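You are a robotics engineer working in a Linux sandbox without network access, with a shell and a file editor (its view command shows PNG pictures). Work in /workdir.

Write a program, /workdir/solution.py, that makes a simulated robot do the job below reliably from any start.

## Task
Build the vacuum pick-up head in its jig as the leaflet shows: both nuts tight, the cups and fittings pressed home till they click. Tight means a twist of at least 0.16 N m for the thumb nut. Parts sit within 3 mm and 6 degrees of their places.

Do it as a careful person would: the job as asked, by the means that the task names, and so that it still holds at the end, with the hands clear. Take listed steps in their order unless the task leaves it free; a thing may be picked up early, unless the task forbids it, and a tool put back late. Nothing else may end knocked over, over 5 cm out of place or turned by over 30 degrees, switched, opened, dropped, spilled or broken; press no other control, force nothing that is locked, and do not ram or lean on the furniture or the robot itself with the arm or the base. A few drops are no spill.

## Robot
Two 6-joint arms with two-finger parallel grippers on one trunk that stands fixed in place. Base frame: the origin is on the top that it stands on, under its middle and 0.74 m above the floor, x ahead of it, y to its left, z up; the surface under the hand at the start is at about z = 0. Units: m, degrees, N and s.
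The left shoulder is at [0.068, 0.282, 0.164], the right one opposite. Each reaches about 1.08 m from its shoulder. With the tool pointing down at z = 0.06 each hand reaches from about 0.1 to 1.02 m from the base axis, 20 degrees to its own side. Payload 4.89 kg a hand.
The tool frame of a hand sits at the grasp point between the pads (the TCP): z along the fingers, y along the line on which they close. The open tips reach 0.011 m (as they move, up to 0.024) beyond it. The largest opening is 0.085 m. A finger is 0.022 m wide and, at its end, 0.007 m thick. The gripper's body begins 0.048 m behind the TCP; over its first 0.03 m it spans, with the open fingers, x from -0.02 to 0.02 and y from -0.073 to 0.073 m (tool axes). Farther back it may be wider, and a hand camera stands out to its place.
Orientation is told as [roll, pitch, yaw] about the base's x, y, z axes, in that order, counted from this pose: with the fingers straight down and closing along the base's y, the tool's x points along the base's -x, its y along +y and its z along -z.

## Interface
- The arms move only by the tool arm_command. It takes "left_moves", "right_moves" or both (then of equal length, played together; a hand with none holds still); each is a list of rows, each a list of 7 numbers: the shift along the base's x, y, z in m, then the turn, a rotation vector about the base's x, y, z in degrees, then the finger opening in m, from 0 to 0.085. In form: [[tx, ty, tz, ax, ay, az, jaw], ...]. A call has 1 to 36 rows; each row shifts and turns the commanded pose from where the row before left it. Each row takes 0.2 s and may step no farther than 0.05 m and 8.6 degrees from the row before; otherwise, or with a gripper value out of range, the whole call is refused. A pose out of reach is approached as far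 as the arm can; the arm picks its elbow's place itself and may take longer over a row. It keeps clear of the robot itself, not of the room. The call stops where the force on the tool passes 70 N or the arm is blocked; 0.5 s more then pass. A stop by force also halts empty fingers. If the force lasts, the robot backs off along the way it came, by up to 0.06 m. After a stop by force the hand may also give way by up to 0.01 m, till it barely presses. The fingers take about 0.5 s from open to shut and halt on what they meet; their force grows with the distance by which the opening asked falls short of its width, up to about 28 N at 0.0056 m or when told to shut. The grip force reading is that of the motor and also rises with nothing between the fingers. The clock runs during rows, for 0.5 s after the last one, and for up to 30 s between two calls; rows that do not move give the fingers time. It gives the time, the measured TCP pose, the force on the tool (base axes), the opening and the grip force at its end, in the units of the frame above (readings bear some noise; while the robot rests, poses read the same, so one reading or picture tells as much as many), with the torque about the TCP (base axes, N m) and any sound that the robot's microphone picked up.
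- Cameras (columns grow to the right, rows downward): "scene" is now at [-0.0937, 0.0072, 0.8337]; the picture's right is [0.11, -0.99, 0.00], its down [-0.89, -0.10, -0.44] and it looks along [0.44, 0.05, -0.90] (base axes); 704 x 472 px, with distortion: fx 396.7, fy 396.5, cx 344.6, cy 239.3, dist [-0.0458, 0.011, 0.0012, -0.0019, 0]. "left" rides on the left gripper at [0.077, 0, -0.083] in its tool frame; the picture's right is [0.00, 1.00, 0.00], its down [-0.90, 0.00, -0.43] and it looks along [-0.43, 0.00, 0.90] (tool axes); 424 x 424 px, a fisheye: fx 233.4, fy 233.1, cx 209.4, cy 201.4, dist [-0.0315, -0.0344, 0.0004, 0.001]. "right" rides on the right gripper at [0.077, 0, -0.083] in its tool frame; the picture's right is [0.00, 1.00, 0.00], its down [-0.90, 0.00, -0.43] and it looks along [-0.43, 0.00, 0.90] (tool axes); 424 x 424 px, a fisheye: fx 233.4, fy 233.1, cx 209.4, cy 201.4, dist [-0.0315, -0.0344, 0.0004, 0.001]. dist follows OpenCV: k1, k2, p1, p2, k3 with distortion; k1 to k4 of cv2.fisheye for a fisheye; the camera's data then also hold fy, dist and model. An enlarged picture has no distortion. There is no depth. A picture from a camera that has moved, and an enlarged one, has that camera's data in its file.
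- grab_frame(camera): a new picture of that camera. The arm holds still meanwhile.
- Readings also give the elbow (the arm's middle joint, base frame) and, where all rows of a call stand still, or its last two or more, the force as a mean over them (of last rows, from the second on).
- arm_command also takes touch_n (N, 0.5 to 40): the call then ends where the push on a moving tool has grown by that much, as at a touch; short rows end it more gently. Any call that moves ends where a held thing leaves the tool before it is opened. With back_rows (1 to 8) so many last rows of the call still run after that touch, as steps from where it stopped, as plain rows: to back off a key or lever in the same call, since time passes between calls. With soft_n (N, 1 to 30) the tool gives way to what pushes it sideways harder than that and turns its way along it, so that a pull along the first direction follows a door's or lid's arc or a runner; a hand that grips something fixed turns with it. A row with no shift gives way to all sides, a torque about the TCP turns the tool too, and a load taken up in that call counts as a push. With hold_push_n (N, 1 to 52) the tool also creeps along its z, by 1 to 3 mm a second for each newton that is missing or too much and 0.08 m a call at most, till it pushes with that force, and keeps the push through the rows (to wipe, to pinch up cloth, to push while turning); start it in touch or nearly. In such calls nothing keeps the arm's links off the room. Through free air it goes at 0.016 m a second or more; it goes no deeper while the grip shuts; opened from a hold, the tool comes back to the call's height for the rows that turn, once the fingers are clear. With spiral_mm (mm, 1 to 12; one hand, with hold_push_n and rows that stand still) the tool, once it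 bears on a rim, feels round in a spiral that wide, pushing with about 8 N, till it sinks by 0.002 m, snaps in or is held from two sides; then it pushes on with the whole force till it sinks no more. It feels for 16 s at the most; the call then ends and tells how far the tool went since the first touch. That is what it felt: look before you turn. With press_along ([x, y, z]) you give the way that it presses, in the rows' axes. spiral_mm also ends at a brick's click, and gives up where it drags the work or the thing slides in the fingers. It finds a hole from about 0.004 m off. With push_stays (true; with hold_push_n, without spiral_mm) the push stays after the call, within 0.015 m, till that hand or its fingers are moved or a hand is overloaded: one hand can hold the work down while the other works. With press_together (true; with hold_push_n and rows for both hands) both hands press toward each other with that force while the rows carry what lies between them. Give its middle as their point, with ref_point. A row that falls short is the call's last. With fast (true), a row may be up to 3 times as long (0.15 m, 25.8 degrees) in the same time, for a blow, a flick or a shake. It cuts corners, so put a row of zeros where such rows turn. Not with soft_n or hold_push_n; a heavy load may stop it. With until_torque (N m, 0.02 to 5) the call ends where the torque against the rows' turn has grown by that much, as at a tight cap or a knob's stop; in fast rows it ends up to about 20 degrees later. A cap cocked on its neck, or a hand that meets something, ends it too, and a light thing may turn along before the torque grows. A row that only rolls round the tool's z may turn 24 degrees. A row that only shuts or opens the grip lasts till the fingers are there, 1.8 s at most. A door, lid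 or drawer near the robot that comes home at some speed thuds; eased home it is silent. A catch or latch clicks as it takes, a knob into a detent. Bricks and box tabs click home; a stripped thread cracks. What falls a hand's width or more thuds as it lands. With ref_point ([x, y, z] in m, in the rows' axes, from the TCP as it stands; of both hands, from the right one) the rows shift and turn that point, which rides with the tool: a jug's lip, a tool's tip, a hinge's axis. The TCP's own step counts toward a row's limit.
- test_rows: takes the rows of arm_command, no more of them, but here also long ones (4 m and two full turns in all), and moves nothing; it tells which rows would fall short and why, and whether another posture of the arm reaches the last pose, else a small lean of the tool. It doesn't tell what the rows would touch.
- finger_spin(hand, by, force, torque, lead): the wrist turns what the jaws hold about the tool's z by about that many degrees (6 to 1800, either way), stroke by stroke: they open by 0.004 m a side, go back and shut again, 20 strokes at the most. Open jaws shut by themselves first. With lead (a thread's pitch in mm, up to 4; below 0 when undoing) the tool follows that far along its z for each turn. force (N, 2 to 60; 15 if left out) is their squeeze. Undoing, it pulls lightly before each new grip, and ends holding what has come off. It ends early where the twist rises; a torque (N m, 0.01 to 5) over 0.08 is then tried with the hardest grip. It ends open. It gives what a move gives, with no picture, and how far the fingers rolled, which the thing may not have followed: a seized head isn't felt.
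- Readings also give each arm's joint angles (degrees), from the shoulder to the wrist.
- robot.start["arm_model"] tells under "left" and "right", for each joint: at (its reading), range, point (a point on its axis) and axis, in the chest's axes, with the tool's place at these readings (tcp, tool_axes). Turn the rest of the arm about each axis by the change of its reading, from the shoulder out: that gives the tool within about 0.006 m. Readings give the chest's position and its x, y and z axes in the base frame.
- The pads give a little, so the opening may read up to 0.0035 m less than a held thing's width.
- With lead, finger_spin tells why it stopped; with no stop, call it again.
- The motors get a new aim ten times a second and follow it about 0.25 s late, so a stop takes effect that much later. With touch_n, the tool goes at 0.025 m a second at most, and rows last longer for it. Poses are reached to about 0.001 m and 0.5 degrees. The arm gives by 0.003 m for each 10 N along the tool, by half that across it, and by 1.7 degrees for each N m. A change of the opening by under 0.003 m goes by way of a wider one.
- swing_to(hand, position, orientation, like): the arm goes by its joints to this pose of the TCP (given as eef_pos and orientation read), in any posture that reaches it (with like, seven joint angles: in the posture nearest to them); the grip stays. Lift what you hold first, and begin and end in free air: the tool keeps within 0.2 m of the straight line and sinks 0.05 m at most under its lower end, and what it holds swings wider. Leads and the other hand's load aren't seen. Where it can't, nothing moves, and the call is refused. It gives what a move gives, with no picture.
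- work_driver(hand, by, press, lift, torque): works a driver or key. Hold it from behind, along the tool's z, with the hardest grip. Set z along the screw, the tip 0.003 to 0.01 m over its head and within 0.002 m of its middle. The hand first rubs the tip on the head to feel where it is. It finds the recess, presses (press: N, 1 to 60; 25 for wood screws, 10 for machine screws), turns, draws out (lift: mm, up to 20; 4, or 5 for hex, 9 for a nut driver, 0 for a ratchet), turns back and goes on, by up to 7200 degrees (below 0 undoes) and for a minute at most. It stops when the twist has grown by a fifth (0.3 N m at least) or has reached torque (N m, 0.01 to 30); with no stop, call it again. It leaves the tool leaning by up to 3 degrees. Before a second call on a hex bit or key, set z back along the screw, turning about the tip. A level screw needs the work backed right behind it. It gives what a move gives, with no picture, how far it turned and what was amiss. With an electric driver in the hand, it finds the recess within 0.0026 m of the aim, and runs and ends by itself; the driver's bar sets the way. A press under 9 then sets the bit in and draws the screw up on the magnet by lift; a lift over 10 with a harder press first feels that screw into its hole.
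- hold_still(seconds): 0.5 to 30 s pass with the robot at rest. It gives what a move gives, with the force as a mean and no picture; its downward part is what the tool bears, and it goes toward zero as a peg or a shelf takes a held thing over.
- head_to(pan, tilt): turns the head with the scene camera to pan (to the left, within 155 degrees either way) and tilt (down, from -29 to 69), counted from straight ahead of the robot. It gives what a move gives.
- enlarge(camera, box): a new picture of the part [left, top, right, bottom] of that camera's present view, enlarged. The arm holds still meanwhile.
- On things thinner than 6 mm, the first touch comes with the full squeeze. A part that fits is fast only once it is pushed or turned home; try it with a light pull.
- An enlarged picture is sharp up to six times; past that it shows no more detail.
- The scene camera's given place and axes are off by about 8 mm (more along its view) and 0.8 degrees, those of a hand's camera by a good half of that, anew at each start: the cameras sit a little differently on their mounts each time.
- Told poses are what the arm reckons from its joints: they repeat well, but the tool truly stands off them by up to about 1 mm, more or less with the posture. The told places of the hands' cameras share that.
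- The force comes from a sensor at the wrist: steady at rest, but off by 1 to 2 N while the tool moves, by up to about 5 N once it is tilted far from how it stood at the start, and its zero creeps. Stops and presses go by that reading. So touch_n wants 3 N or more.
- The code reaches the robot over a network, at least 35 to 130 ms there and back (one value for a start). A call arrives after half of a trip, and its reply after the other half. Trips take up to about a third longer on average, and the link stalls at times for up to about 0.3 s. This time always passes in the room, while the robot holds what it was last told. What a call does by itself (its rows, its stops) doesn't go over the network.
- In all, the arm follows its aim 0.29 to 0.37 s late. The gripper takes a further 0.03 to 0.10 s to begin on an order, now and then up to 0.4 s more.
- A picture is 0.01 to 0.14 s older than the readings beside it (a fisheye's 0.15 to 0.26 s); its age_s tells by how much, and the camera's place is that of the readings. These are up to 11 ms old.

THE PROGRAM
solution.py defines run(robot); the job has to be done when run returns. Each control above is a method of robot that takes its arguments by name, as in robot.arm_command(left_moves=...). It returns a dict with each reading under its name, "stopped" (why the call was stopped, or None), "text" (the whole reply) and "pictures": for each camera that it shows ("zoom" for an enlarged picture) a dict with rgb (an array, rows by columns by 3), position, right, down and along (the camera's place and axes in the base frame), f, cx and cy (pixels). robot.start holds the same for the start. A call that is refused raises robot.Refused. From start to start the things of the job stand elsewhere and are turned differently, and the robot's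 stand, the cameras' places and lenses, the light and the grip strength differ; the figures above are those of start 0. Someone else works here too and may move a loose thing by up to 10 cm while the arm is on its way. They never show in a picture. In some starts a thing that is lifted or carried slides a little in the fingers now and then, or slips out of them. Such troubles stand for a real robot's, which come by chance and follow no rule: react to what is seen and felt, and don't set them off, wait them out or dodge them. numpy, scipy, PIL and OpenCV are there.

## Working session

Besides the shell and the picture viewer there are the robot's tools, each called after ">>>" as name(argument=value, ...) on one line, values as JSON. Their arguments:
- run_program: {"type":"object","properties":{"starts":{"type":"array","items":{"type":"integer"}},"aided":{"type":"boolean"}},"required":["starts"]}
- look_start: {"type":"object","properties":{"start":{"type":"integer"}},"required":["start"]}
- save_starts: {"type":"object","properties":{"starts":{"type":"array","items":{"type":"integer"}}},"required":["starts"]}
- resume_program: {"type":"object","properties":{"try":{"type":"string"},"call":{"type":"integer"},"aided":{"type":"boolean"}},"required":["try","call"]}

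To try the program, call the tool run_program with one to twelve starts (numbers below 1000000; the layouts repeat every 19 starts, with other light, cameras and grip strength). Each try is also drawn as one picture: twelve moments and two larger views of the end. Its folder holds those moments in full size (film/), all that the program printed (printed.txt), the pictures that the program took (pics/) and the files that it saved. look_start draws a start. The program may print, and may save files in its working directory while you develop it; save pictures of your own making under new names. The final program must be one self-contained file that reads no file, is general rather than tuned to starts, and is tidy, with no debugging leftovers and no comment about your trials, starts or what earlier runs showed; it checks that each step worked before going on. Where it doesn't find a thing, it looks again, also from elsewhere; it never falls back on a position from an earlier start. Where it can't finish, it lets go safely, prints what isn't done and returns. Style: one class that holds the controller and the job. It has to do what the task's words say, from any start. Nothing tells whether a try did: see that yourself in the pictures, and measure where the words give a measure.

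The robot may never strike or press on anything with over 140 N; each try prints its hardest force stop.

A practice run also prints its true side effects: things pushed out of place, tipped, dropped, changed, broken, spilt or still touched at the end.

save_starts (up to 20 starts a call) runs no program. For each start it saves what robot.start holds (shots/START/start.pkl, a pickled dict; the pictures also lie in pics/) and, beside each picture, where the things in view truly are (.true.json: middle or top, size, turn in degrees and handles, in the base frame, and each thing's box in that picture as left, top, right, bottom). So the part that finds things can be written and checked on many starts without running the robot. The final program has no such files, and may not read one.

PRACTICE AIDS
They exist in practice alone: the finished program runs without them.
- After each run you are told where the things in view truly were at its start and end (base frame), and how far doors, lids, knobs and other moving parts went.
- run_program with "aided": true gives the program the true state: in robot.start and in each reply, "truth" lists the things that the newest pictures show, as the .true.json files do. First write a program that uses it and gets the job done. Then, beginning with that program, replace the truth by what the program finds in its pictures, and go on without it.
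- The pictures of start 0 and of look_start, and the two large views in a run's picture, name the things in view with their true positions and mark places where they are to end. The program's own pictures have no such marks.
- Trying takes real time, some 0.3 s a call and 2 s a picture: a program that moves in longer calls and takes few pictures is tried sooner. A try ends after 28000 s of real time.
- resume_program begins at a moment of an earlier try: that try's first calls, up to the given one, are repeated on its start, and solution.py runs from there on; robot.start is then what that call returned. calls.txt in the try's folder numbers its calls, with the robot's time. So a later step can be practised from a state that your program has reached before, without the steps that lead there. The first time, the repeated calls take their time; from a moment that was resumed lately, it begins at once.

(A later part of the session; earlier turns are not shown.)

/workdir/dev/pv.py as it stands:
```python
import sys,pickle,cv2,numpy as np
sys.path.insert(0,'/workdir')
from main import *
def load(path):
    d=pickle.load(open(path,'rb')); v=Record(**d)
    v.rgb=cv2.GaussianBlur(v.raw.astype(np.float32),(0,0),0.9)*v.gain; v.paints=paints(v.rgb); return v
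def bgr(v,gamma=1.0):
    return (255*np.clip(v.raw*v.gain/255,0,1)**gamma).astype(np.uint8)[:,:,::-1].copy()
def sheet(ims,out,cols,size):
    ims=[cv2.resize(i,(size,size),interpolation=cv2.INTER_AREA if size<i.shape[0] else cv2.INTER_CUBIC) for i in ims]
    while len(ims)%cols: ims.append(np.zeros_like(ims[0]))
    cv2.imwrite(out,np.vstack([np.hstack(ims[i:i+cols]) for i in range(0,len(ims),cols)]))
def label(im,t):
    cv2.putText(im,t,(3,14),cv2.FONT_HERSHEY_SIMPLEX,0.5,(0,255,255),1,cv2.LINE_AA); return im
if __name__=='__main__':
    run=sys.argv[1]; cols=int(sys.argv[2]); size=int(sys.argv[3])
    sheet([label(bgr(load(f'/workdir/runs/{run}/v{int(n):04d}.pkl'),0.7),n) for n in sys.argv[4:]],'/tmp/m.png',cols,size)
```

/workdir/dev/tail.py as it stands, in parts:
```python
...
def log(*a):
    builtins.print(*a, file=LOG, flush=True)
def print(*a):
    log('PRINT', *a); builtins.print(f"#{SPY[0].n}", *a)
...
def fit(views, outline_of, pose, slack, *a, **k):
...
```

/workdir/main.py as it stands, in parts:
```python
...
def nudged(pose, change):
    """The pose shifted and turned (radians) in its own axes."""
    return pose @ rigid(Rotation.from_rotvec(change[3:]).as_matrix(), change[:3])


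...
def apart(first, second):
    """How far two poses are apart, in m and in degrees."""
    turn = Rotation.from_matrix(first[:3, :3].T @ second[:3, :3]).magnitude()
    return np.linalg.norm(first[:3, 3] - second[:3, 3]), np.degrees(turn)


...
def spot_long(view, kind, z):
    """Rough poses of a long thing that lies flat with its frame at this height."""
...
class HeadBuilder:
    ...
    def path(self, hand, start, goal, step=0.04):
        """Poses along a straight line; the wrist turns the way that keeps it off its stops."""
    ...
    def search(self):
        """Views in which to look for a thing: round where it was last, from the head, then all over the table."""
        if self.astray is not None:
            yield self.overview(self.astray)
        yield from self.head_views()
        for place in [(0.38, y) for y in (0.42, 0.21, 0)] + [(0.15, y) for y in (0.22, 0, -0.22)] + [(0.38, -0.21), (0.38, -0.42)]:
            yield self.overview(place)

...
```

View /tmp/m.png

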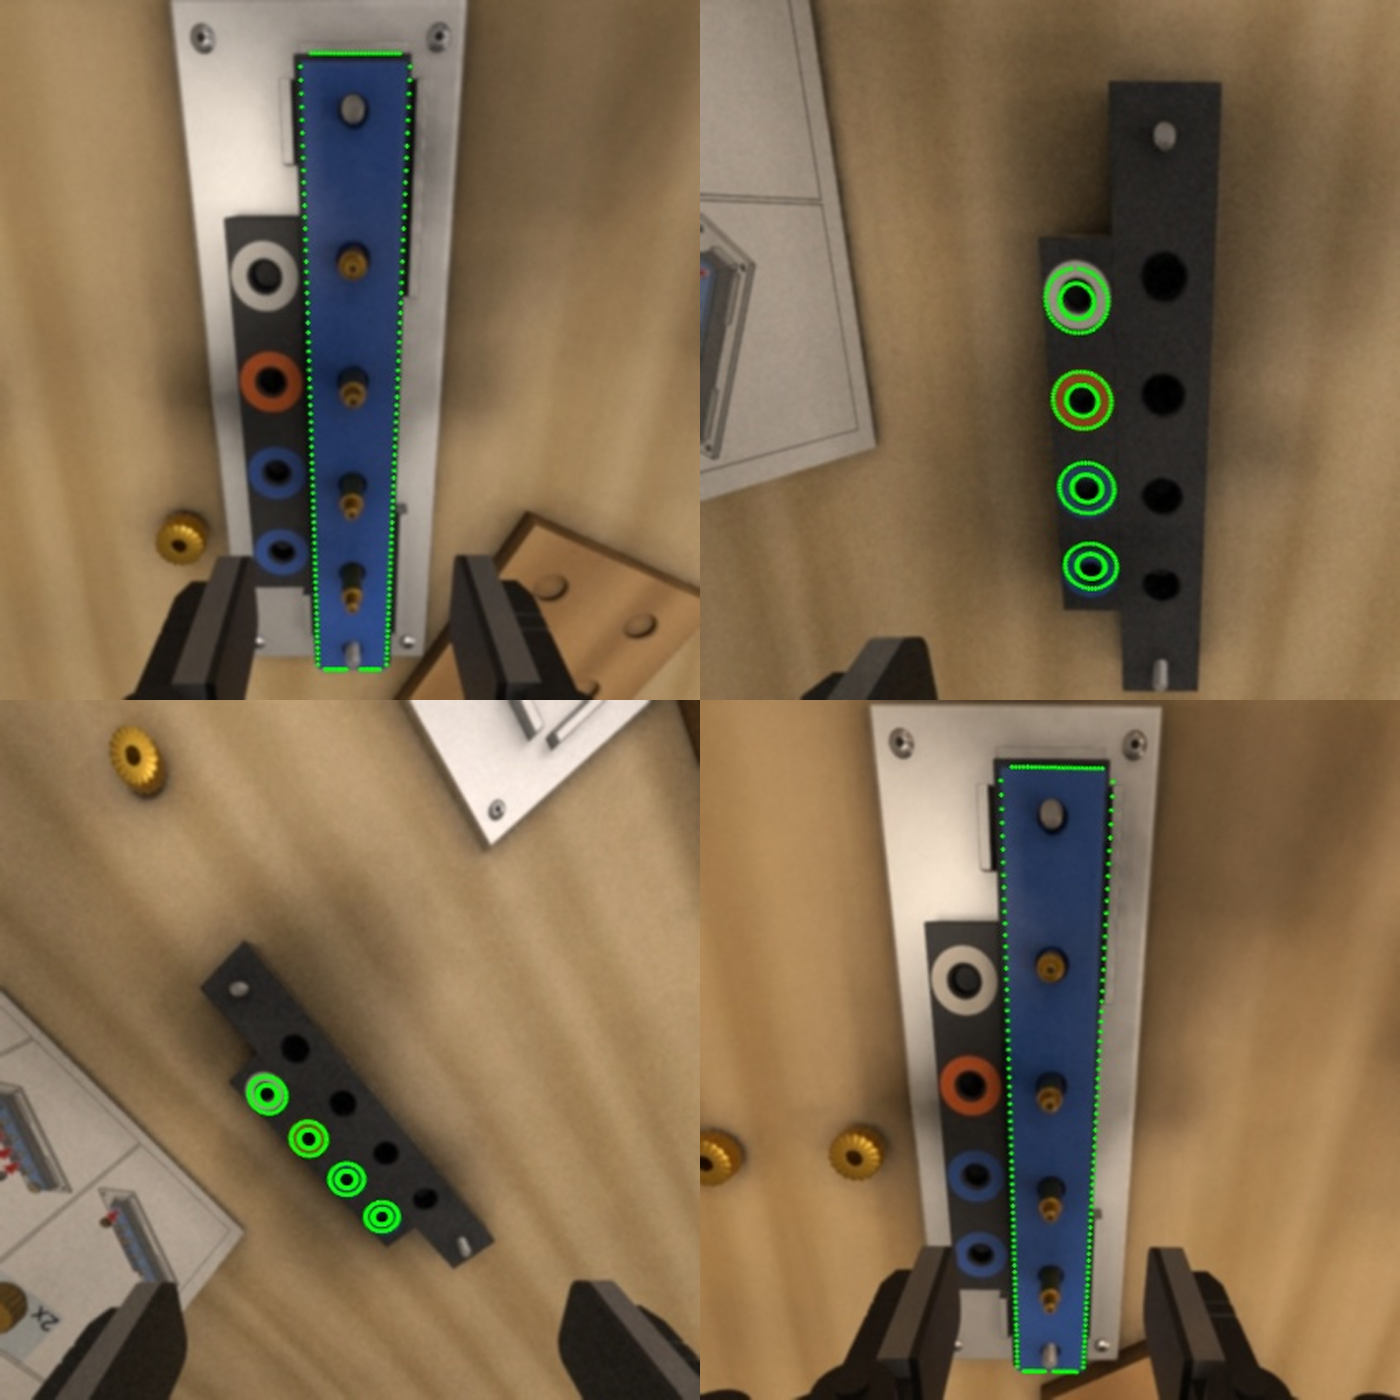

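```bash
cd /workdir && grep -n -A32 "def calibrate" dev/main_v1.py; grep -h "fit v\[.*,.*,.*,.*\] ring" runs/01[234]_start*/log.txt | cut -c1-200; python3 dev/pv.py 014_start7 4 340 46 49 52 55 58 61 64
```

```text
640:    def calibrate(self):
641-        """Fits the hand camera's mount to pictures of the manifold's rings from all round."""
642-        hand = self.hand
643-        middle = carried(self.manifold, (0, PORT_ROW, 0))
644-        arm = self.arm_bearing(hand, middle)
645-        self.jaw[hand] = WIDE_OPEN
646-        self.move(rigid(tool_axes(arm), middle + (0, 0, 0.17)))
647-        if not self.seated:
648-            self.find_manifold()
649-            middle = carried(self.manifold, (0, PORT_ROW, 0))
650-        views = []
651-        for turn, pitch, height, ahead in ((0, 0, 0.17, 0), (-60, -15, 0.11, -0.01), (-130, 0, 0.10, 0.03), (-60, 0, 0.09, 0),
652-                                           (0, 15, 0.10, 0.02), (65, 0, 0.08, -0.02), (130, 0, 0.11, 0.03)):
653-            self.move(rigid(tool_axes(arm + turn, pitch), middle + ahead * heading(arm + turn) + (0, 0, height)))
654-            views.append(self.rings_view(0.024))
655-        self.manifold, share = self.fit(views, self.ring_outline, self.manifold, (0.01, 0.01, 0.0005, 0, 0, 3),
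656-                                        (0.009, 0.004, 0.002, 0.001), (0.005, 0.005, 0.005, 0.7, 0.7, 0.7))
657-        if share < 0.6:
658-            raise Setback("the camera could not be calibrated")
659-        self.mount[hand] = np.linalg.inv(views[0].tool) @ views[0].pose
660-        self.calibrated.add(hand)
661-
662-    def find_manifold(self):
663-        middle = carried(self.manifold, (0, PORT_ROW, 0))
664-        view = self.look(corners(middle - (0.13, 0.13, 0), middle + (0.13, 0.13, 0)))
665-        found = self.spot_manifold(view, MANIFOLD_HEIGHT)
666-        if not found:
667-            raise Setback("the manifold is not where it was")
668-        self.manifold, _ = self.fit([view], self.ring_outline, found[0], (0.01, 0.01, 0, 0, 0, 3))
669-
670-    def find_jig(self):
671-        self.move(rigid(tool_axes(self.lengthwise(self.jig)), self.jig[:3, 3] + (0, 0, 0.2)))
672-        view = self.look(carried(self.jig, corners((-0.16, -0.08, 0), (0.16, 0.08, 0))))
   fit v[17, 19, 21, 23, 25, 27, 29] ring_outline share 0.95 pose [424.4 250.1 26.2] ypr[-72.5   0.    0. ] delta [-7.1 1.1 0.2] ypr[-0.  0.  0.]
   fit v[305, 307, 309, 311, 313, 315, 317] ring_outline share 0.89 pose [225.3 -16.0 34.2] ypr[-90.1   0.    0. ] delta [1.2 -0.4 0.2] ypr[0.1 0.  0. ]
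   fit v[17, 19, 21, 23, 25, 27, 29] ring_outline share 0.96 pose [441.5 254.1 26.7] ypr[-90.   0.   0.] delta [-5.3 -4.1 0.7] ypr[0.2 0.  0. ]
   fit v[17, 19, 21, 23, 25, 27, 29] ring_outline share 0.96 pose [457.5 241.6 25.0] ypr[-91.3   0.    0. ] delta [0.5 -5.7 -1.0] ypr[0.1 0.  0. ]
   fit v[282, 284, 286, 288, 290, 292, 294] ring_outline share 0.85 pose [224.5 34.4 34.3] ypr[-90.2   0.    0. ] delta [-0.6 0.9 0.3] ypr[-0.1  0.   0. ]
   fit v[17, 19, 21, 23, 25, 27, 29] ring_outline share 0.95 pose [371.1 172.2 25.7] ypr[-107.6    0.     0. ] delta [3.0 1.5 -0.3] ypr[-0.8  0.   0. ]
   fit v[289, 291, 293, 295, 297, 299, 301] ring_outline share 0.95 pose [224.3 -65.3 33.3] ypr[-90.2   0.    0. ] delta [0.5 -1.8 -0.7] ypr[-0.1  0.   0. ]
   fit v[17, 19, 21, 23, 25, 27, 29] ring_outline share 0.98 pose [435.2 210.1 26.5] ypr[-99.7   0.    0. ] delta [-3.5 0.3 0.5] ypr[0. 0. 0.]
   fit v[272, 274, 276, 278, 280, 282, 284] ring_outline share 0.88 pose [224.7 34.9 34.2] ypr[-89.9   0.    0. ] delta [0.7 -0.7 0.2] ypr[-0.2  0.   0. ]
   fit v[17, 19, 21, 23, 25, 27, 29] ring_outline share 0.96 pose [424.1 214.1 26.3] ypr[-94.3   0.    0. ] delta [-3.6 2.4 0.3] ypr[0.4 0.  0. ]
   fit v[283, 285, 287, 289, 291, 293, 295] ring_outline share 0.83 pose [224.7 34.7 33.9] ypr[-90.2   0.    0. ] delta [0.7 -0.9 -0.1] ypr[-0.4  0.   0. ]
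   fit v[17, 19, 21, 23, 25, 27, 29] ring_outline share 0.98 pose [419.0 239.1 26.6] ypr[-88.6   0.    0. ] delta [-0.2 8.4 0.6] ypr[-0.1  0.   0. ]
   fit v[17, 19, 21, 23, 25, 27, 29] ring_outline share 0.96 pose [426.8 240.3 26.3] ypr[-75.4   0.    0. ] delta [-2.2 -2.2 0.3] ypr[0.1 0.  0. ]
   fit v[282, 284, 286, 288, 290, 292, 294] ring_outline share 0.88 pose [225.0 35.1 34.5] ypr[-90.4   0.    0. ] delta [-0.2 -0.8 0.5] ypr[-0.6  0.   0. ]
   fit v[17, 19, 21, 23, 25, 27, 29] ring_outline share 0.96 pose [423.9 247.1 26.4] ypr[-72.5   0.    0. ] delta [1.3 -2.1 0.4] ypr[-0.3  0.   0. ]
   fit v[17, 19, 21, 23, 25, 27, 29] ring_outline share 0.98 pose [414.7 276.3 25.9] ypr[-121.    0.    0.] delta [4.1 5.8 -0.1] ypr[-0.2  0.   0. ]
   fit v[17, 19, 21, 23, 25, 27, 29] ring_outline share 0.97 pose [444.9 174.1 26.3] ypr[-104.4    0.     0. ] delta [-1.7 2.1 0.3] ypr[-0.6  0.   0. ]
   fit v[59, 61, 63, 65, 67, 69, 71] ring_outline share 0.95 pose [225.5 34.8 34.3] ypr[-90.   0.   0.] delta [0.2 -0.1 0.3] ypr[0.2 0.  0. ]
   fit v[17, 19, 21, 23, 25, 27, 29] ring_outline share 0.94 pose [466.2 235.8 25.7] ypr[-88.8   0.    0. ] delta [5.0 -2.9 -0.3] ypr[0.2 0.  0. ]
   fit v[17, 19, 21, 23, 25, 27, 29] ring_outline share 0.95 pose [457.5 241.6 25.9] ypr[-91.3   0.    0. ] delta [0.3 -5.5 -0.1] ypr[0.1 0.  0. ]
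   fit v[60, 62, 64, 66, 68, 70, 72] ring_outline share 0.90 pose [224.9 34.4 34.2] ypr[-90.2   0.    0. ] delta [0.1 0.1 0.2] ypr[0.1 0.  0. ]
   fit v[17, 19, 21, 23, 25, 27, 29] ring_outline share 0.98 pose [435.2 210.1 26.3] ypr[-99.8   0.    0. ] delta [-3.6 0.2 0.3] ypr[-0.  0.  0.]
   fit v[59, 61, 63, 65, 67, 69, 71] ring_outline share 0.93 pose [225.3 35.6 34.2] ypr[-90.2   0.    0. ] delta [0.1 -0.6 0.2] ypr[-0.1  0.   0. ]
   fit v[17, 19, 21, 23, 25, 27, 29] ring_outline share 0.96 pose [426.8 240.4 26.1] ypr[-75.5   0.    0. ] delta [-2.1 -2.2 0.1] ypr[-0.  0.  0.]
   fit v[18, 21, 24, 27, 30, 33, 36] ring_outline share 0.96 pose [423.9 246.9 26.4] ypr[-72.1   0.    0. ] delta [2.6 0.2 0.4] ypr[0.1 0.  0. ]
   fit v[18, 21, 24, 27, 30, 33, 36] ring_outline share 0.96 pose [441.4 254.1 26.6] ypr[-90.   0.   0.] delta [-1.2 -6.8 0.6] ypr[0.2 0.  0. ]
   fit v[301, 304, 307, 310, 313, 316, 319] ring_outline share 0.94 pose [224.3 35.3 34.1] ypr[-90.1   0.    0. ] delta [0.3 -1.2 0.1] ypr[-0.3  0.   0. ]
   fit v[18, 21, 24, 27, 30, 33, 36] ring_outline share 0.95 pose [424.3 214.0 25.4] ypr[-94.3   0.    0. ] delta [-4.0 -0.3 -0.6] ypr[0.5 0.  0. ]
   fit v[46, 49, 52, 55, 58, 61, 64] ring_outline share 0.24 pose [413.3 226.9 24.4] ypr[-81.7   0.    0. ] delta [5.0 -2.0 -1.6] ypr[6.5 0.  0. ]
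```

View /tmp/m.png

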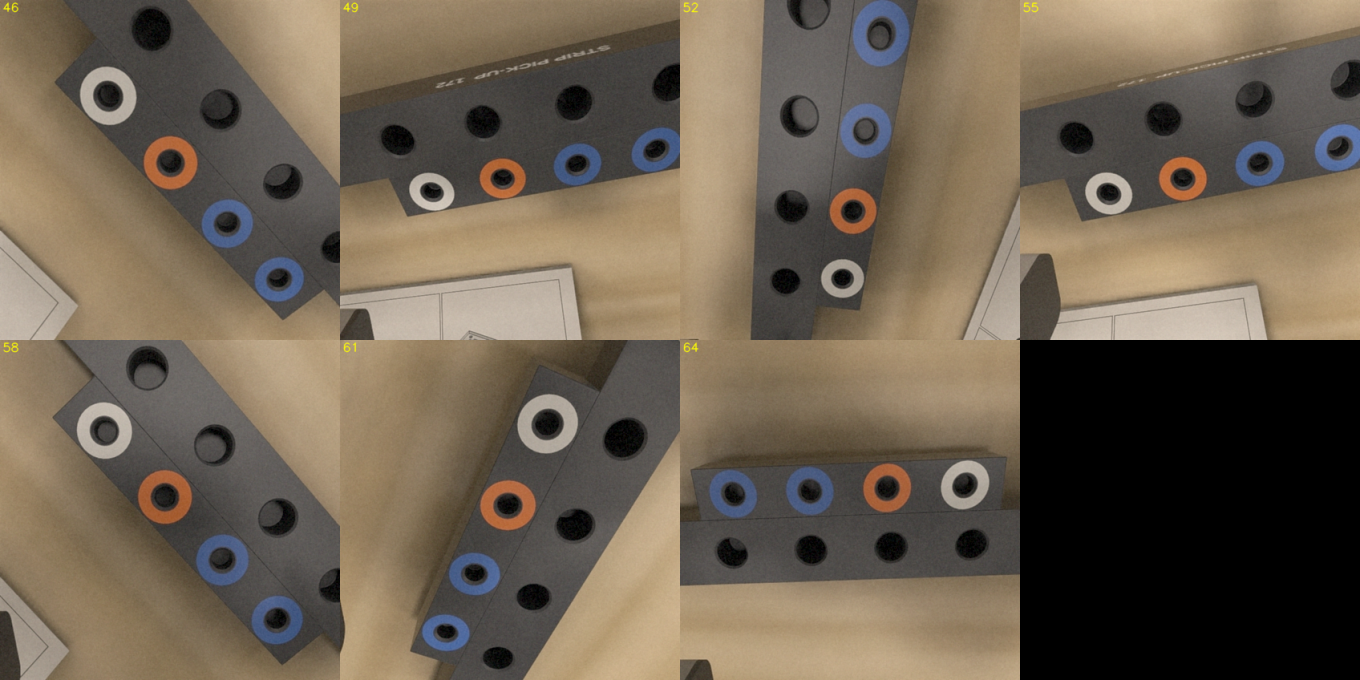

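```bash
cd /workdir && cat > dev/t_cal.py <<'EOF'
import sys; sys.path.insert(0,'/workdir/dev')
from pv import *
import glob,re,time
np.set_printoptions(suppress=True,linewidth=200,precision=1)
rng=np.random.default_rng(0)
res={}
for run in sorted(glob.glob('/workdir/runs/01[24]_start*')):
    ls=[l for l in open(run+'/log.txt') if re.search(r'fit v\[.*,.*,.*,.*\] ring',l)]
    for l in ls[:1]:
        ns=eval(re.search(r'v(\[.*?\])',l).group(1))
        views=[load(f'{run}/v{n:04d}.pkl') for n in ns]
        if not hasattr(views[0],'boxes'): 
            for v in views: v.boxes=[]
        eyes=[v.pose.copy() for v in views]
        for trial in range(5):
            err=np.r_[rng.normal(0,0.004,3),np.radians(rng.normal(0,0.5,3))]*(trial>0)
            for v,e in zip(views,eyes): v.pose=nudged(e,err)
            rough=spot_long(views[3],'manifold',0.026) or spot_long(views[0],'manifold',0.026)
            if not rough: continue
            out=[]
            for reaches in ((0.009,0.004,0.002,0.001),(0.02,0.009,0.004,0.002,0.001),(0.025,0.015,0.008,0.004,0.002,0.001)):
                for v,e in zip(views,eyes): v.pose=nudged(e,err)
                m,share=fit(views,ring_outline,rough[0],(0.01,0.01,0.0005,0,0,3),reaches,(0.005,0.005,0.005,0.7,0.7,0.7))
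                out.append(share)
            print(run[14:],trial,np.round(out,2).tolist(),err[:3]*1e3) if min(out)<0.8 else None
            res.setdefault('all',[]).append(out)
print((np.array(res['all'])>0.8).mean(0)*100,len(res['all']))
EOF
python3 dev/t_cal.py
cat > dev/t_cov.py <<'EOF'
import sys; sys.path.insert(0,'/workdir/dev')
from pv import *
np.set_printoptions(suppress=True,linewidth=200,precision=1)
for run,n in (('014_start0',244),('014_start6',286),('014_start2',245)):
    import glob
    s=pickle.load(open(sorted(f for f in glob.glob(f'/workdir/runs/{run}/s0*.pkl') if int(f[-8:-4])<n)[-1],'rb'))
    v=load(f'/workdir/runs/{run}/v{n:04d}.pkl'); home=s['manifold']
    v.rgb=v.rgb-v.rgb.mean(-1,keepdims=True)
    pose,share=fit([v],cover_outline,home,(0.001,0.001,0.002,0,1,0.5),(0.003,0.0015,0.0007))
    print(run,share,apart(pose,home),(np.linalg.inv(home)@pose)[:3,3]*1e3)
EOF
python3 dev/t_cov.py
```

```text
012_start1 2 [0.32, 0.45, 0.95] [-9.3 -0.9 -5. ]
012_start2 1 [0.33, 0.96, 0.96] [-2.6 -0.5  3.1]
012_start2 4 [0.32, 0.96, 0.96] [-5.2  1.6  1.7]
012_start3 1 [0.29, 0.96, 0.96] [6.3 5.3 2.5]
012_start3 3 [0.29, 0.96, 0.96] [0.2 8.  0.8]
012_start3 4 [0.32, 0.96, 0.96] [-5.1  2.5  2.3]
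012_start5 1 [0.35, 0.98, 0.98] [-5.7  1.  -2.3]
012_start5 3 [0.34, 0.98, 0.98] [-9.5  4.9  1.4]
012_start7 2 [0.3, 0.98, 0.98] [ 4.3 -0.2 -1.1]
012_start7 4 [0.32, 0.98, 0.98] [ 3.2 -1.9  0.7]
012_start8 4 [0.32, 0.44, 0.96] [-5.  -4.7 -7.1]
014_start0 1 [0.28, 0.96, 0.96] [-1.5 10.2 -1.3]
014_start0 3 [0.27, 0.96, 0.96] [-3.3  9.4 -2.8]
014_start2 1 [0.71, 0.96, 0.96] [ 0.1 -3.  -5.1]
014_start2 2 [0.32, 0.96, 0.96] [ -0.9  -2.1 -11.7]
014_start2 3 [0.46, 0.96, 0.96] [-2.6  2.9 -4.7]
014_start2 4 [0.32, 0.96, 0.96] [-3.8  2.2 -1.2]
014_start6 2 [0.72, 0.95, 0.95] [ 4.9 -4.4  4.1]
014_start7 2 [0.34, 0.97, 0.97] [ 5.9  1.1 -1. ]
014_start7 3 [0.31, 0.97, 0.97] [ 6.8  2.5 -6.1]
014_start7 4 [0.32, 0.97, 0.97] [ 5.9 -0.2 -1.5]
[ 65.   96.7 100. ] 60
014_start0 0.9787234042553191 (np.float64(0.00109635637008382), np.float64(0.7813124565363393)) [ 0.5 -0.1  1. ]
014_start6 0.9787234042553191 (np.float64(0.00043325179314816396), np.float64(0.5151835036469218)) [-0.4  0.  -0.2]
014_start2 0.973404255319149 (np.float64(0.0020813759149794575), np.float64(1.0772374916614702)) [ 0.7 -1.2  1.6]
```

```bash
cd /workdir && grep -B8 -A48 "PRINT stem: it has shifted" runs/014_start6/log.txt | cut -c1-215; echo; grep -h -A1 "== check_held" runs/014_start*/log.txt | grep -v "^--" | paste - - | awk '{print $3,$10,$18,$19,$20,$21,$22,$23,$24}' | sort | tr -d "'(," | column -c 200
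```

```text
#164 t246.1 arm_ r n14 j20 {'touch_n': 6} -> [146.9, 282.4, 46.8] [-0.3, -0.3, 120.5] F[0.9, 0.0, 0.4] M[0.01, 0.14, 0.01] w19.7 g0.0 
#165 t247.2 arm_ r n1 j0  -> [146.9, 282.4, 46.7] [-0.3, -0.3, 120.5] F[0.6, 0.2, 0.5] M[-0.02, 0.09, 0.0] w8.1 g44.4 
#166 t248.9 arm_ r n5 j0  -> [147.0, 282.1, 58.5] [-0.3, -0.3, 120.5] F[0.6, 0.0, -0.4] M[0.02, 0.09, -0.01] w8.1 g44.5 
#167 t250.5 arm_ r n4 j0  -> [147.0, 282.4, 112.5] [-0.3, -0.3, 120.5] F[0.7, -0.3, -0.2] M[0.05, 0.11, 0.0] w8.1 g45.2 
#168 t256.2 arm_ r n25 j0  -> [225.7, 54.0, 91.0] [0.2, 0.0, 0.2] F[0.8, -0.1, 0.1] M[0.03, 0.13, 0.0] w8.1 g44.7 
   fit v[169] ring_outline share 0.75 pose [224.5 34.7 34.0] ypr[-89.9   0.    0. ] delta [0.1 -0.6 0.0] ypr[0. 0. 0.]
== check_held ('stem', -0.02, 0)
   fit v[170] outline share 0.69 pose [225.8 54.4 54.3] ypr[0.2 3.2 0.1] delta [0.5 0.3 0.0] ypr[-0.   3.3 -0. ]
PRINT stem: it has shifted in the fingers
== get_clear
== set_down
#171 t257.9 arm_ r n4 j0  -> [225.9, 53.9, 102.7] [0.2, 0.0, 0.2] F[1.1, -0.3, -0.1] M[0.06, 0.16, 0.0] w8.1 g44.8 
#172 t259.2 arm_ r n3 j0  -> [225.8, 53.8, 112.1] [0.2, 0.0, 0.2] F[0.8, -0.2, 0.0] M[0.04, 0.12, -0.01] w8.1 g45.1 
#173 test every row is in reach
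#174 t263.0 arm_ r n15 j0  -> [359.9, -19.5, 62.1] [-0.1, 0.0, 37.4] F[0.7, -0.3, 0.1] M[0.07, 0.11, 0.01] w8.1 g44.6 
#175 t265.3 arm_ r n8 j0 {'touch_n': 4} -> [360.5, -19.4, 40.4] [-0.1, 0.0, 37.4] F[0.9, -0.3, 0.3] M[0.06, 0.13, 0.01] w8.1 g45.1 
#176 t267.3 arm_ r n8 j0 {'touch_n': 4} -> [360.5, -19.6, 36.5] [-0.1, 0.0, 37.9] F[1.0, -0.2, 0.8] M[0.07, 0.11, 0.01] w8.1 g45.0 stopped in row 7 (right hand): TOUCH
KEYS {'stopped in row 7 (right hand)': "the force on the tool changed by as much as was asked; the commanded pose now lies on the row's line, as far along as the tool got"}
#177 t268.4 arm_ r n1 j18  -> [360.6, -19.6, 36.4] [0.2, 0.4, 37.9] F[0.6, -0.3, 0.5] M[0.06, 0.09, 0.01] w18.3 g0.1 
#178 t270.3 arm_ r n6 j18  -> [360.8, -19.4, 81.5] [0.2, 0.2, 37.9] F[0.8, -0.3, -0.1] M[0.06, 0.12, 0.0] w18.3 g0.0 
#179 t272.1 arm_ r n5 j18  -> [361.4, -19.6, 124.9] [0.2, 0.1, 37.9] F[0.6, -0.3, -0.1] M[0.05, 0.09, 0.0] w18.3 g0.2 
== recount stem
#180 t275.0 arm_ r n11 j85  -> [224.4, 35.3, 133.8] [0.3, 0.1, 0.0] F[1.2, -0.3, 0.1] M[0.05, 0.18, 0.01] w85.3 g0.0 
   fit v[181] outline share 0.67 pose [224.5 94.4 27.2] ypr[0.1 0.  0. ] delta [0.1 -0.3 -1.3] ypr[0. 0. 0.]
   SITS v181 ('stem', -0.06, 0) True 0.83
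   fit v[181] outline share 0.09 pose [224.4 54.1 26.8] ypr[0.1 0.  0. ] delta [-0.0 -0.6 -1.7] ypr[0. 0. 0.]
   SITS v181 ('stem', -0.02, 0) False 0.0
   fit v[181] outline share 0.08 pose [224.2 14.0 27.8] ypr[0.1 0.  0. ] delta [-0.3 -0.6 -0.7] ypr[0. 0. 0.]
   SITS v181 ('stem', 0.02, 0) False 0.0
   fit v[181] outline share 0.09 pose [224.7 -25.0 24.3] ypr[0.1 0.  0. ] delta [0.1 0.3 -4.2] ypr[0. 0. 0.]
   SITS v181 ('stem', 0.06, 0) False 0.0
== seat_round ('stem', -0.02, 0)
== hunt stem
== overview
#182 t278.3 arm_ r n12 j85  -> [359.6, -20.1, 220.2] [-0.4, 0.1, 37.5] F[0.7, -0.1, 0.0] M[0.01, 0.12, -0.01] w85.3 g0.1 
== close_views
#184 test every row is in reach
#185 t280.9 arm_ r n9 j85  -> [347.4, -31.5, 105.8] [0.0, -0.2, 37.5] F[1.1, 0.0, 0.6] M[0.02, 0.16, 0.0] w85.3 g0.1 
#187 test every row is in reach
#188 t284.3 arm_ r n13 j85  -> [344.0, -17.5, 105.9] [0.2, -0.2, -12.4] F[0.7, -0.7, -0.1] M[0.11, 0.1, 0.0] w85.3 g0.0 
#190 test every row is in reach
#191 t288.9 arm_ r n19 j85  -> [358.2, -37.1, 106.3] [0.0, 0.2, 87.5] F[0.8, -0.2, -0.2] M[0.04, 0.12, 0.0] w85.3 g0.0 
   fit v[186, 189, 192] board_outline share 0.00 pose [140.6 250.9 14.0] ypr[120.7   0.    0. ] delta [0.0 0.0 0.0] ypr[-0.  0.  0.]
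   fit v[186, 189, 192] board_outline share 0.00 pose [127.0 -228.4 14.0] ypr[67.  0.  0.] delta [0.0 0.0 0.0] ypr[0. 0. 0.]
   pose_round v[186, 189, 192] stem near [359. -22.  20.] -> [360.7 -19.3 -0.7] ypr[157.9   0.    0. ] lean 0 cpu 1.5
#193 test every row is in reach
   PLAN stem at [360.7 -19.3 -0.7] ypr[157.9   0.    0. ]: right yaw -7 pitch 0 rest 0 final True open 20.0 cost -143 cpu 0.1
#194 t295.4 arm_ r n18 j20  -> [360.2, -19.4, 77.7] [0.0, -0.1, -6.9] F[0.8, -0.3, 0.7] M[0.06, 0.13, -0.01] w20.0 g0.1 
#195 t296.7 arm_ r n3 j20  -> [361.0, -19.3, 74.8] [0.0, -0.1, -6.8] F[0.7, -0.5, 0.2] M[0.09, 0.11, 0.0] w20.0 g0.0 
#196 t300.2 arm_ r n14 j20 {'touch_n': 6} -> [361.0, -19.2, 35.9] [0.0, -0.1, -7.3] F[0.5, -0.2, 0.8] M[0.04, 0.08, 0.01] w20.0 g0.0 
#197 t301.3 arm_ r n1 j0  -> [361.1, -19.1, 35.8] [0.0, 0.2, -7.3] F[0.6, -0.4, 0.3] M[0.08, 0.09, 0.01] w8.1 g44.2 
#198 t302.8 arm_ r n4 j0  -> [361.2, -19.1, 48.0] [0.0, 0.2, -7.3] F[0.4, -0.4, -0.2] M[0.07, 0.06, 0.0] w8.1 g44.9 
#199 t304.3 arm_ r n4 j0  -> [361.4, -19.4, 111.8] [0.0, 0.2, -7.3] F[0.9, -0.7, -0.5] M[0.11, 0.15, -0.01] w8.1 g44.8 
#200 t307.6 arm_ r n13 j0  -> [224.6, 54.7, 90.5] [-0.1, -0.1, -0.2] F[0.6, -0.5, 0.6] M[0.08, 0.09, 0.0] w8.1 g44.4 
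   fit v[201] ring_outline share 0.74 pose [224.5 34.6 34.0] ypr[-89.9   0.    0. ] delta [0.1 0.1 0.0] ypr[0. 0. 0.]
== check_held ('stem', -0.02, 0)
   fit v[202] outline share 0.79 pose [224.8 55.1 54.0] ypr[-0.2 -0.2 -0.1] delta [0.5 0.5 0.0] ypr[-0. -0. -0.]
bash: column: command not found
```

```bash
cd /workdir && cat > dev/stats.py <<'EOF'
import sys,re,glob,numpy as np
from collections import defaultdict
H=defaultdict(list);S=defaultdict(list);F=defaultdict(list)
for pat in sys.argv[1:]:
  for f in sorted(glob.glob(f'/workdir/runs/{pat}_start*/log.txt')):
    L=open(f).read().split('\n')
    for i,l in enumerate(L):
        num=lambda s:[float(x) for x in re.findall(r'-?\d+\.?\d*',s)]
        if l.startswith('== check_held') and 'share' in L[i+1]:
            k=re.search(r"'(\w+)'",l).group(1); m=L[i+1]; d=num(m.split('delta')[1])
            H[k].append((num(m.split('share')[1])[0],d[0],d[1],d[4]))
        if 'SITS' in l and 'True' in l:
            k=re.search(r"'(\w+)'",l).group(1)
            if k=='buffer': S[k].append(num(l.split('True')[1]))
            else: m=L[i-1]; S[k].append((num(m.split('share')[1])[0],num(l.split('True')[1])[0],num(m.split('delta')[1])[2]))
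        if 'matched v' in l:
            k=l.split()[2]; F[k].append((num(l.split('score')[1])[0],num(L[i+2].split('share')[1])[0],np.hypot(*num(l.split('shift')[1])[:2])))
np.set_printoptions(suppress=True,precision=2)
for name,D in (('held: share dx dy pitch',H),('sits: share overlap dz',S),('fetch: score share shift',F)):
    print(name)
    for k,v in D.items(): v=np.array(v); print(f'  {k:9s}{len(v):3d} min',v.min(0),'med',np.median(v,0),'max',v.max(0))
EOF
python3 dev/stats.py 014; awk '/seat_round .*fitting/{c=1} c' runs/014_start2/log.txt | cut -c1-200 | sed -n 1,75p
```

```text
held: share dx dy pitch
  buffer    12 min [ 0.83 -0.2  -0.1  -0.2 ] med [0.88 0.25 0.2  0.1 ] max [0.91 0.7  0.5  0.6 ]
  stem      13 min [ 0.62  0.4  -0.1  -0.8 ] med [ 0.68  0.6   0.3  -0.1 ] max [0.79 1.2  0.5  3.3 ]
  nut        2 min [ 0.68  0.3  -0.2  -1.1 ] med [ 0.7  0.5 -0.1 -0.2] max [ 0.71  0.7  -0.    0.7 ]
  fitting    2 min [ 0.62 -0.2   0.2   0.4 ] med [ 0.62 -0.15  0.3   0.55] max [ 0.62 -0.1   0.4   0.7 ]
  sensor     1 min [0.63 0.4  0.2  0.5 ] med [0.63 0.4  0.2  0.5 ] max [0.63 0.4  0.2  0.5 ]
  silencer   1 min [0.67 0.   0.3  0.3 ] med [0.67 0.   0.3  0.3 ] max [0.67 0.   0.3  0.3 ]
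  cup        4 min [ 0.56  0.4   0.1  -1.2 ] med [ 0.64  0.85  0.2  -0.65] max [ 0.69  1.1   0.2  -0.3 ]
sits: share overlap dz
  buffer    12 min [1. 0.] med [1. 0.] max [1. 0.]
  stem      13 min [ 0.67  0.72 -2.3 ] med [ 0.83  0.83 -0.4 ] max [0.86 0.87 1.1 ]
  nut        2 min [ 0.54  0.74 -1.3 ] med [ 0.55  0.76 -0.55] max [0.56 0.77 0.2 ]
  fitting    2 min [ 0.72  0.74 -0.5 ] med [ 0.72  0.74 -0.5 ] max [ 0.73  0.74 -0.5 ]
  sensor     1 min [0.78 0.64 0.3 ] med [0.78 0.64 0.3 ] max [0.78 0.64 0.3 ]
  silencer   1 min [0.63 0.8  0.  ] med [0.63 0.8  0.  ] max [0.63 0.8  0.  ]
  cup        4 min [0.69 0.89 0.5 ] med [0.74 0.92 0.8 ] max [0.81 0.93 1.  ]
fetch: score share shift
  buffer    18 min [0.92 0.77 0.2 ] med [0.95 0.82 3.33] max [0.98 0.91 6.71]
  stem      23 min [0.82 0.74 0.2 ] med [0.88 0.8  3.98] max [0.91 0.86 6.72]
  nut        2 min [0.94 0.7  1.46] med [0.94 0.72 1.63] max [0.94 0.74 1.81]
  fitting    4 min [0.9  0.64 0.2 ] med [0.93 0.65 2.23] max [0.94 0.69 6.13]
  sensor     2 min [0.87 0.77 1.56] med [0.89 0.78 4.18] max [0.9  0.79 6.8 ]
  silencer   2 min [0.95 0.91 0.54] med [0.95 0.92 2.57] max [0.96 0.92 4.6 ]
  cup        7 min [0.91 0.63 0.22] med [0.93 0.68 3.31] max [0.94 0.75 5.37]
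== seat_round ('fitting', -0.054, 0.029)
#294 t780.8 arm_ r n4 j36  -> [227.1, -64.8, 232.8] [-0.1, 0.3, -11.4] F[-1.0, 0.2, -0.4] M[-0.06, -0.17, -0.02] w36.3 g0.1 
#295 t783.8 arm_ r n11 j36  -> [479.3, -285.4, 400.2] [-0.1, 0.3, -0.1] F[0.1, 0.1, -0.1] M[-0.05, -0.02, 0.0] w36.3 g0.2 
#296 t791.4 arm_ r n34 j36  -> [-392.8, -670.7, 450.8] [0.0, -0.1, -165.8] F[-0.4, -0.2, 0.7] M[0.02, -0.1, 0.02] w36.3 g0.0 
#297 t798.9 arm_ l n34 j85  -> [480.0, 285.6, 400.4] [0.2, 0.0, 0.0] F[-0.1, 0.5, 0.3] M[-0.08, 0.0, 0.03] w85.1 g0.0 
#298 t801.9 arm_ l n11 j85  -> [311.3, 34.8, 219.3] [-0.3, -0.2, -40.3] F[0.8, 0.3, 0.5] M[-0.04, 0.11, 0.01] w85.1 g0.1 
== calibrate
#299 test every row is in reach
#300 t803.5 arm_ l n4 j85  -> [254.5, 36.1, 203.9] [0.0, 0.1, -45.1] F[0.6, 0.1, 0.3] M[0.01, 0.08, 0.02] w85.1 g0.0 
#302 test every row is in reach
#303 t806.8 arm_ l n12 j85  -> [257.3, 45.0, 144.5] [-0.1, -14.8, -104.9] F[0.1, -0.6, 0.7] M[0.12, 0.01, -0.01] w85.1 g0.1 
#305 test every row is in reach
#306 t810.4 arm_ l n13 j85  -> [224.0, 33.2, 133.4] [0.2, -0.2, -174.9] F[0.8, 0.2, 0.3] M[-0.02, 0.1, 0.02] w85.1 g0.1 
#308 test every row is in reach
#309 t813.5 arm_ l n11 j85  -> [254.9, 35.6, 124.4] [-0.2, -0.1, -105.2] F[0.9, 0.3, 0.4] M[-0.04, 0.13, 0.02] w85.1 g0.0 
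#311 test every row is in reach
#312 t816.8 arm_ l n12 j85  -> [268.9, 22.0, 134.4] [0.3, 15.2, -45.0] F[1.6, 0.5, 0.2] M[-0.07, 0.2, 0.08] w85.1 g0.1 
#314 test every row is in reach
#315 t820.4 arm_ l n13 j85  -> [235.6, 27.9, 113.6] [-0.3, -0.1, 19.9] F[1.3, 1.0, -0.5] M[-0.14, 0.18, 0.01] w85.1 g0.0 
#317 test every row is in reach
#318 t823.5 arm_ l n11 j85  -> [257.4, 66.0, 143.7] [0.0, 0.3, 85.1] F[0.8, 0.2, 0.0] M[-0.02, 0.09, 0.0] w85.1 g0.1 
   fit v[301, 304, 307, 310, 313, 316, 319] ring_outline share 0.94 pose [224.3 35.3 34.1] ypr[-90.1   0.    0. ] delta [0.3 -1.2 0.1] ypr[-0.3  0.   0. ]
#320 test every row is in reach
   PLAN fitting at [210.8 -261.9 6.0] ypr[75.3  0.   0. ]: left yaw -15 pitch 0 rest 0 final True open 28.0 cost -143 cpu 0.4
#321 t828.8 arm_ l n19 j28  -> [210.5, -260.9, 79.4] [0.0, -0.1, -14.8] F[0.6, 0.2, 0.7] M[-0.02, 0.08, 0.02] w28.1 g0.1 
   matched v322 fitting score 0.94 shift [-5.4 -2.9  0. ]
   fit v[322] outline share 0.98 pose [205.4 -264.7 6.0] ypr[75.3  0.   0. ] delta [0.1 -0.0 0.0] ypr[-0.  0.  0.]
   fit v[322] outline share 0.69 pose [205.5 -264.7 6.0] ypr[75.3  0.   0. ] delta [-0.0 -0.0 0.0] ypr[-0.  0.  0.]
#323 test every row is in reach
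   PLAN fitting at [205.4 -264.7 6.0] ypr[75.3  0.   0. ]: left yaw -15 pitch 0 rest 0 final True open 28.0 cost -143 cpu 0.1
#324 t830.5 arm_ l n3 j28  -> [205.4, -265.2, 78.3] [0.0, -0.1, -14.8] F[1.0, 1.0, 0.1] M[-0.14, 0.15, 0.01] w28.1 g0.0 
   matched v325 fitting score 0.90 shift [-0.2  0.   0. ]
   fit v[325] outline share 0.94 pose [205.5 -264.7 6.0] ypr[75.3  0.   0. ] delta [0.0 -0.2 0.0] ypr[-0.  0.  0.]
   fit v[325] outline share 0.64 pose [205.5 -264.7 6.0] ypr[75.3  0.   0. ] delta [0.0 -0.0 0.0] ypr[-0.  0.  0.]
#326 t832.0 arm_ l n3 j28  -> [205.5, -265.3, 75.5] [0.0, -0.1, -14.3] F[0.8, -0.1, 0.1] M[0.03, 0.11, 0.01] w28.1 g0.1 
#327 t834.7 arm_ l n10 j28 {'touch_n': 6} -> [205.2, -263.6, 47.6] [0.1, -0.1, -14.8] F[0.8, 0.2, 0.1] M[-0.03, 0.12, 0.02] w28.1 g0.0 
#328 t835.9 arm_ l n1 j0  -> [205.2, -263.6, 47.4] [0.1, -0.1, -14.8] F[0.7, 0.1, 0.4] M[-0.02, 0.1, 0.02] w15.8 g42.9 
#329 t837.4 arm_ l n4 j0  -> [205.5, -263.7, 60.0] [0.1, -0.1, -14.8] F[1.2, 0.3, 0.0] M[-0.04, 0.17, 0.02] w15.8 g43.0 
#330 t839.0 arm_ l n4 j0  -> [205.1, -263.6, 116.6] [0.1, -0.1, -14.8] F[0.6, 0.4, 0.0] M[-0.05, 0.07, 0.01] w15.8 g42.9 
#331 t844.0 arm_ l n21 j0  -> [253.4, 89.1, 95.8] [0.1, 0.2, -0.3] F[0.9, -0.1, 0.8] M[0.02, 0.12, 0.02] w15.8 g43.0 
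   fit v[332] ring_outline share 0.93 pose [224.5 35.2 34.1] ypr[-90.   0.   0.] delta [0.0 0.2 0.0] ypr[0. 0. 0.]
== check_held ('fitting', -0.054, 0.029)
   fit v[333] outline share 0.62 pose [253.6 89.6 54.4] ypr[-0.3  0.7  0.1] delta [-0.1 0.4 0.0] ypr[-0.   0.4  0. ]
#334 t846.0 arm_ l n3 j0 {'touch_n': 8} -> [252.7, 88.7, 80.4] [-0.2, -0.1, 0.2] F[0.5, 0.6, 0.4] M[-0.09, 0.07, 0.01] w15.8 g42.4 
#335 t847.3 arm_ l n3 j0 {'touch_n': 8} -> [252.8, 89.5, 78.3] [-0.1, 0.0, 0.2] F[0.7, 0.3, 1.0] M[-0.04, 0.08, 0.02] w15.8 g42.6 
#336 t849.2 arm_ l n5 j0 {'touch_n': 6} -> [253.0, 89.2, 67.8] [0.1, 0.0, -0.3] F[1.1, 0.8, 0.6] M[-0.04, 0.12, 0.02] w15.8 g43.3 stopped in row 5 (left hand): TOUCH heard: snap
KEYS {'stopped in row 5 (left hand)': "the force on the tool changed by as much as was asked; the commanded pose now lies on the row's line, as far along as the tool got", 'heard': 'snap'}
#337 t850.3 arm_ l n1 j21  -> [253.0, 89.2, 67.8] [0.1, 0.0, -0.3] F[0.9, 0.5, -0.3] M[-0.06, 0.12, 0.01] w21.1 g0.1 
#338 t852.3 arm_ l n6 j21  -> [252.9, 89.2, 112.6] [0.1, 0.0, -0.3] F[1.1, 1.0, -0.3] M[-0.13, 0.15, 0.01] w21.1 g0.0 
   fit v[339] outline share 0.73 pose [253.6 89.4 25.7] ypr[-0.  0.  0.] delta [0.0 0.1 -0.5] ypr[0. 0. 0.]
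   SITS v339 ('fitting', -0.054, 0.029) True 0.74
== seat_round ('fitting', -0.018, 0.029)
#340 test every row is in reach
   PLAN fitting at [233.4 -173.9 6.0] ypr[75.3  0.   0. ]: left yaw -15 pitch 0 rest 0 final True open 28.0 cost -143 cpu 0.1
#341 t856.1 arm_ l n13 j28  -> [233.8, -174.4, 78.7] [0.1, 0.1, -14.3] F[1.4, 0.2, 0.6] M[-0.02, 0.2, 0.02] w28.4 g0.1 
   matched v342 fitting score 0.93 shift [-3.7 -2.1  0. ]
   fit v[342] outline share 0.96 pose [229.7 -176.1 6.0] ypr[75.3  0.   0. ] delta [0.0 -0.0 0.0] ypr[-0.  0.  0.]
   fit v[342] outline share 0.66 pose [229.7 -176.1 6.0] ypr[75.3  0.   0. ] delta [-0.0 -0.0 0.0] ypr[-0.  0.  0.]
#343 test every row is in reach
   PLAN fitting at [229.7 -176.1 6.0] ypr[75.3  0.   0. ]: left yaw -15 pitch 0 rest 0 final True open 28.0 cost -143 cpu 0.1
#344 t857.8 arm_ l n3 j28  -> [229.6, -175.5, 78.7] [0.1, 0.1, -14.9] F[0.9, 0.7, 0.1] M[-0.09, 0.12, 0.01] w28.4 g0.1 
   matched v345 fitting score 0.92 shift [-0.2  0.   0. ]
   fit v[345] outline share 1.00 pose [229.7 -176.1 6.0] ypr[75.3  0.   0. ] delta [-0.0 -0.2 0.0] ypr[-0.  0.  0.]
   fit v[345] outline share 0.64 pose [229.7 -176.1 6.0] ypr[75.3  0.   0. ] delta [0.0 0.0 0.0] ypr[-0.  0.  0.]
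#346 t859.3 arm_ l n3 j28  -> [229.5, -176.5, 75.6] [0.1, 0.1, -14.8] F[0.8, 0.9, 0.5] M[-0.11, 0.11, 0.02] w28.4 g0.2 
#347 t862.0 arm_ l n10 j28 {'touch_n': 6} -> [229.5, -176.6, 47.9] [-0.3, 0.0, -14.9] F[0.7, 0.0, 0.5] M[0.0, 0.1, 0.02] w28.4 g0.1 
#348 t863.2 arm_ l n1 j0  -> [229.5, -176.6, 47.8] [-0.3, 0.0, -14.3] F[0.1, 0.5, 0.1] M[-0.07, 0.02, 0.01] w15.8 g42.4 
#349 t865.0 arm_ l n5 j0  -> [229.3, -176.3, 59.9] [-0.3, 0.0, -14.3] F[0.5, 0.2, -0.5] M[-0.03, 0.05, 0.01] w15.8 g42.3 
#350 t866.5 arm_ l n4 j0  -> [229.5, -176.6, 117.7] [-0.3, 0.0, -14.3] F[0.5, 0.8, -0.6] M[-0.11, 0.05, 0.0] w15.8 g42.5 
#351 t870.5 arm_ l n16 j0  -> [253.6, 53.5, 95.5] [0.3, 0.0, -0.5] F[0.9, 0.5, -0.2] M[-0.07, 0.13, 0.02] w15.8 g42.4 
   fit v[352] ring_outline share 0.95 pose [224.4 35.3 34.1] ypr[-90.1   0.    0. ] delta [-0.1 -0.1 0.0] ypr[-0.  0.  0.]
== check_held ('fitting', -0.018, 0.029)
   fit v[353] outline share 0.62 pose [253.5 53.9 53.7] ypr[-0.5  0.7  0.3] delta [-0.2 0.2 0.0] ypr[ 0.   0.7 -0. ]
#354 t872.5 arm_ l n3 j0 {'touch_n': 8} -> [253.7, 53.4, 80.8] [-0.2, 0.0, 0.0] F[0.3, 0.5, 0.3] M[-0.07, 0.03, 0.01] w15.8 g42.6 
#355 t873.8 arm_ l n3 j0 {'touch_n': 8} -> [253.7, 53.3, 79.3] [-0.2, 0.0, 0.0] F[1.1, 0.3, 0.5] M[-0.04, 0.16, 0.02] w15.8 g43.4 
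```

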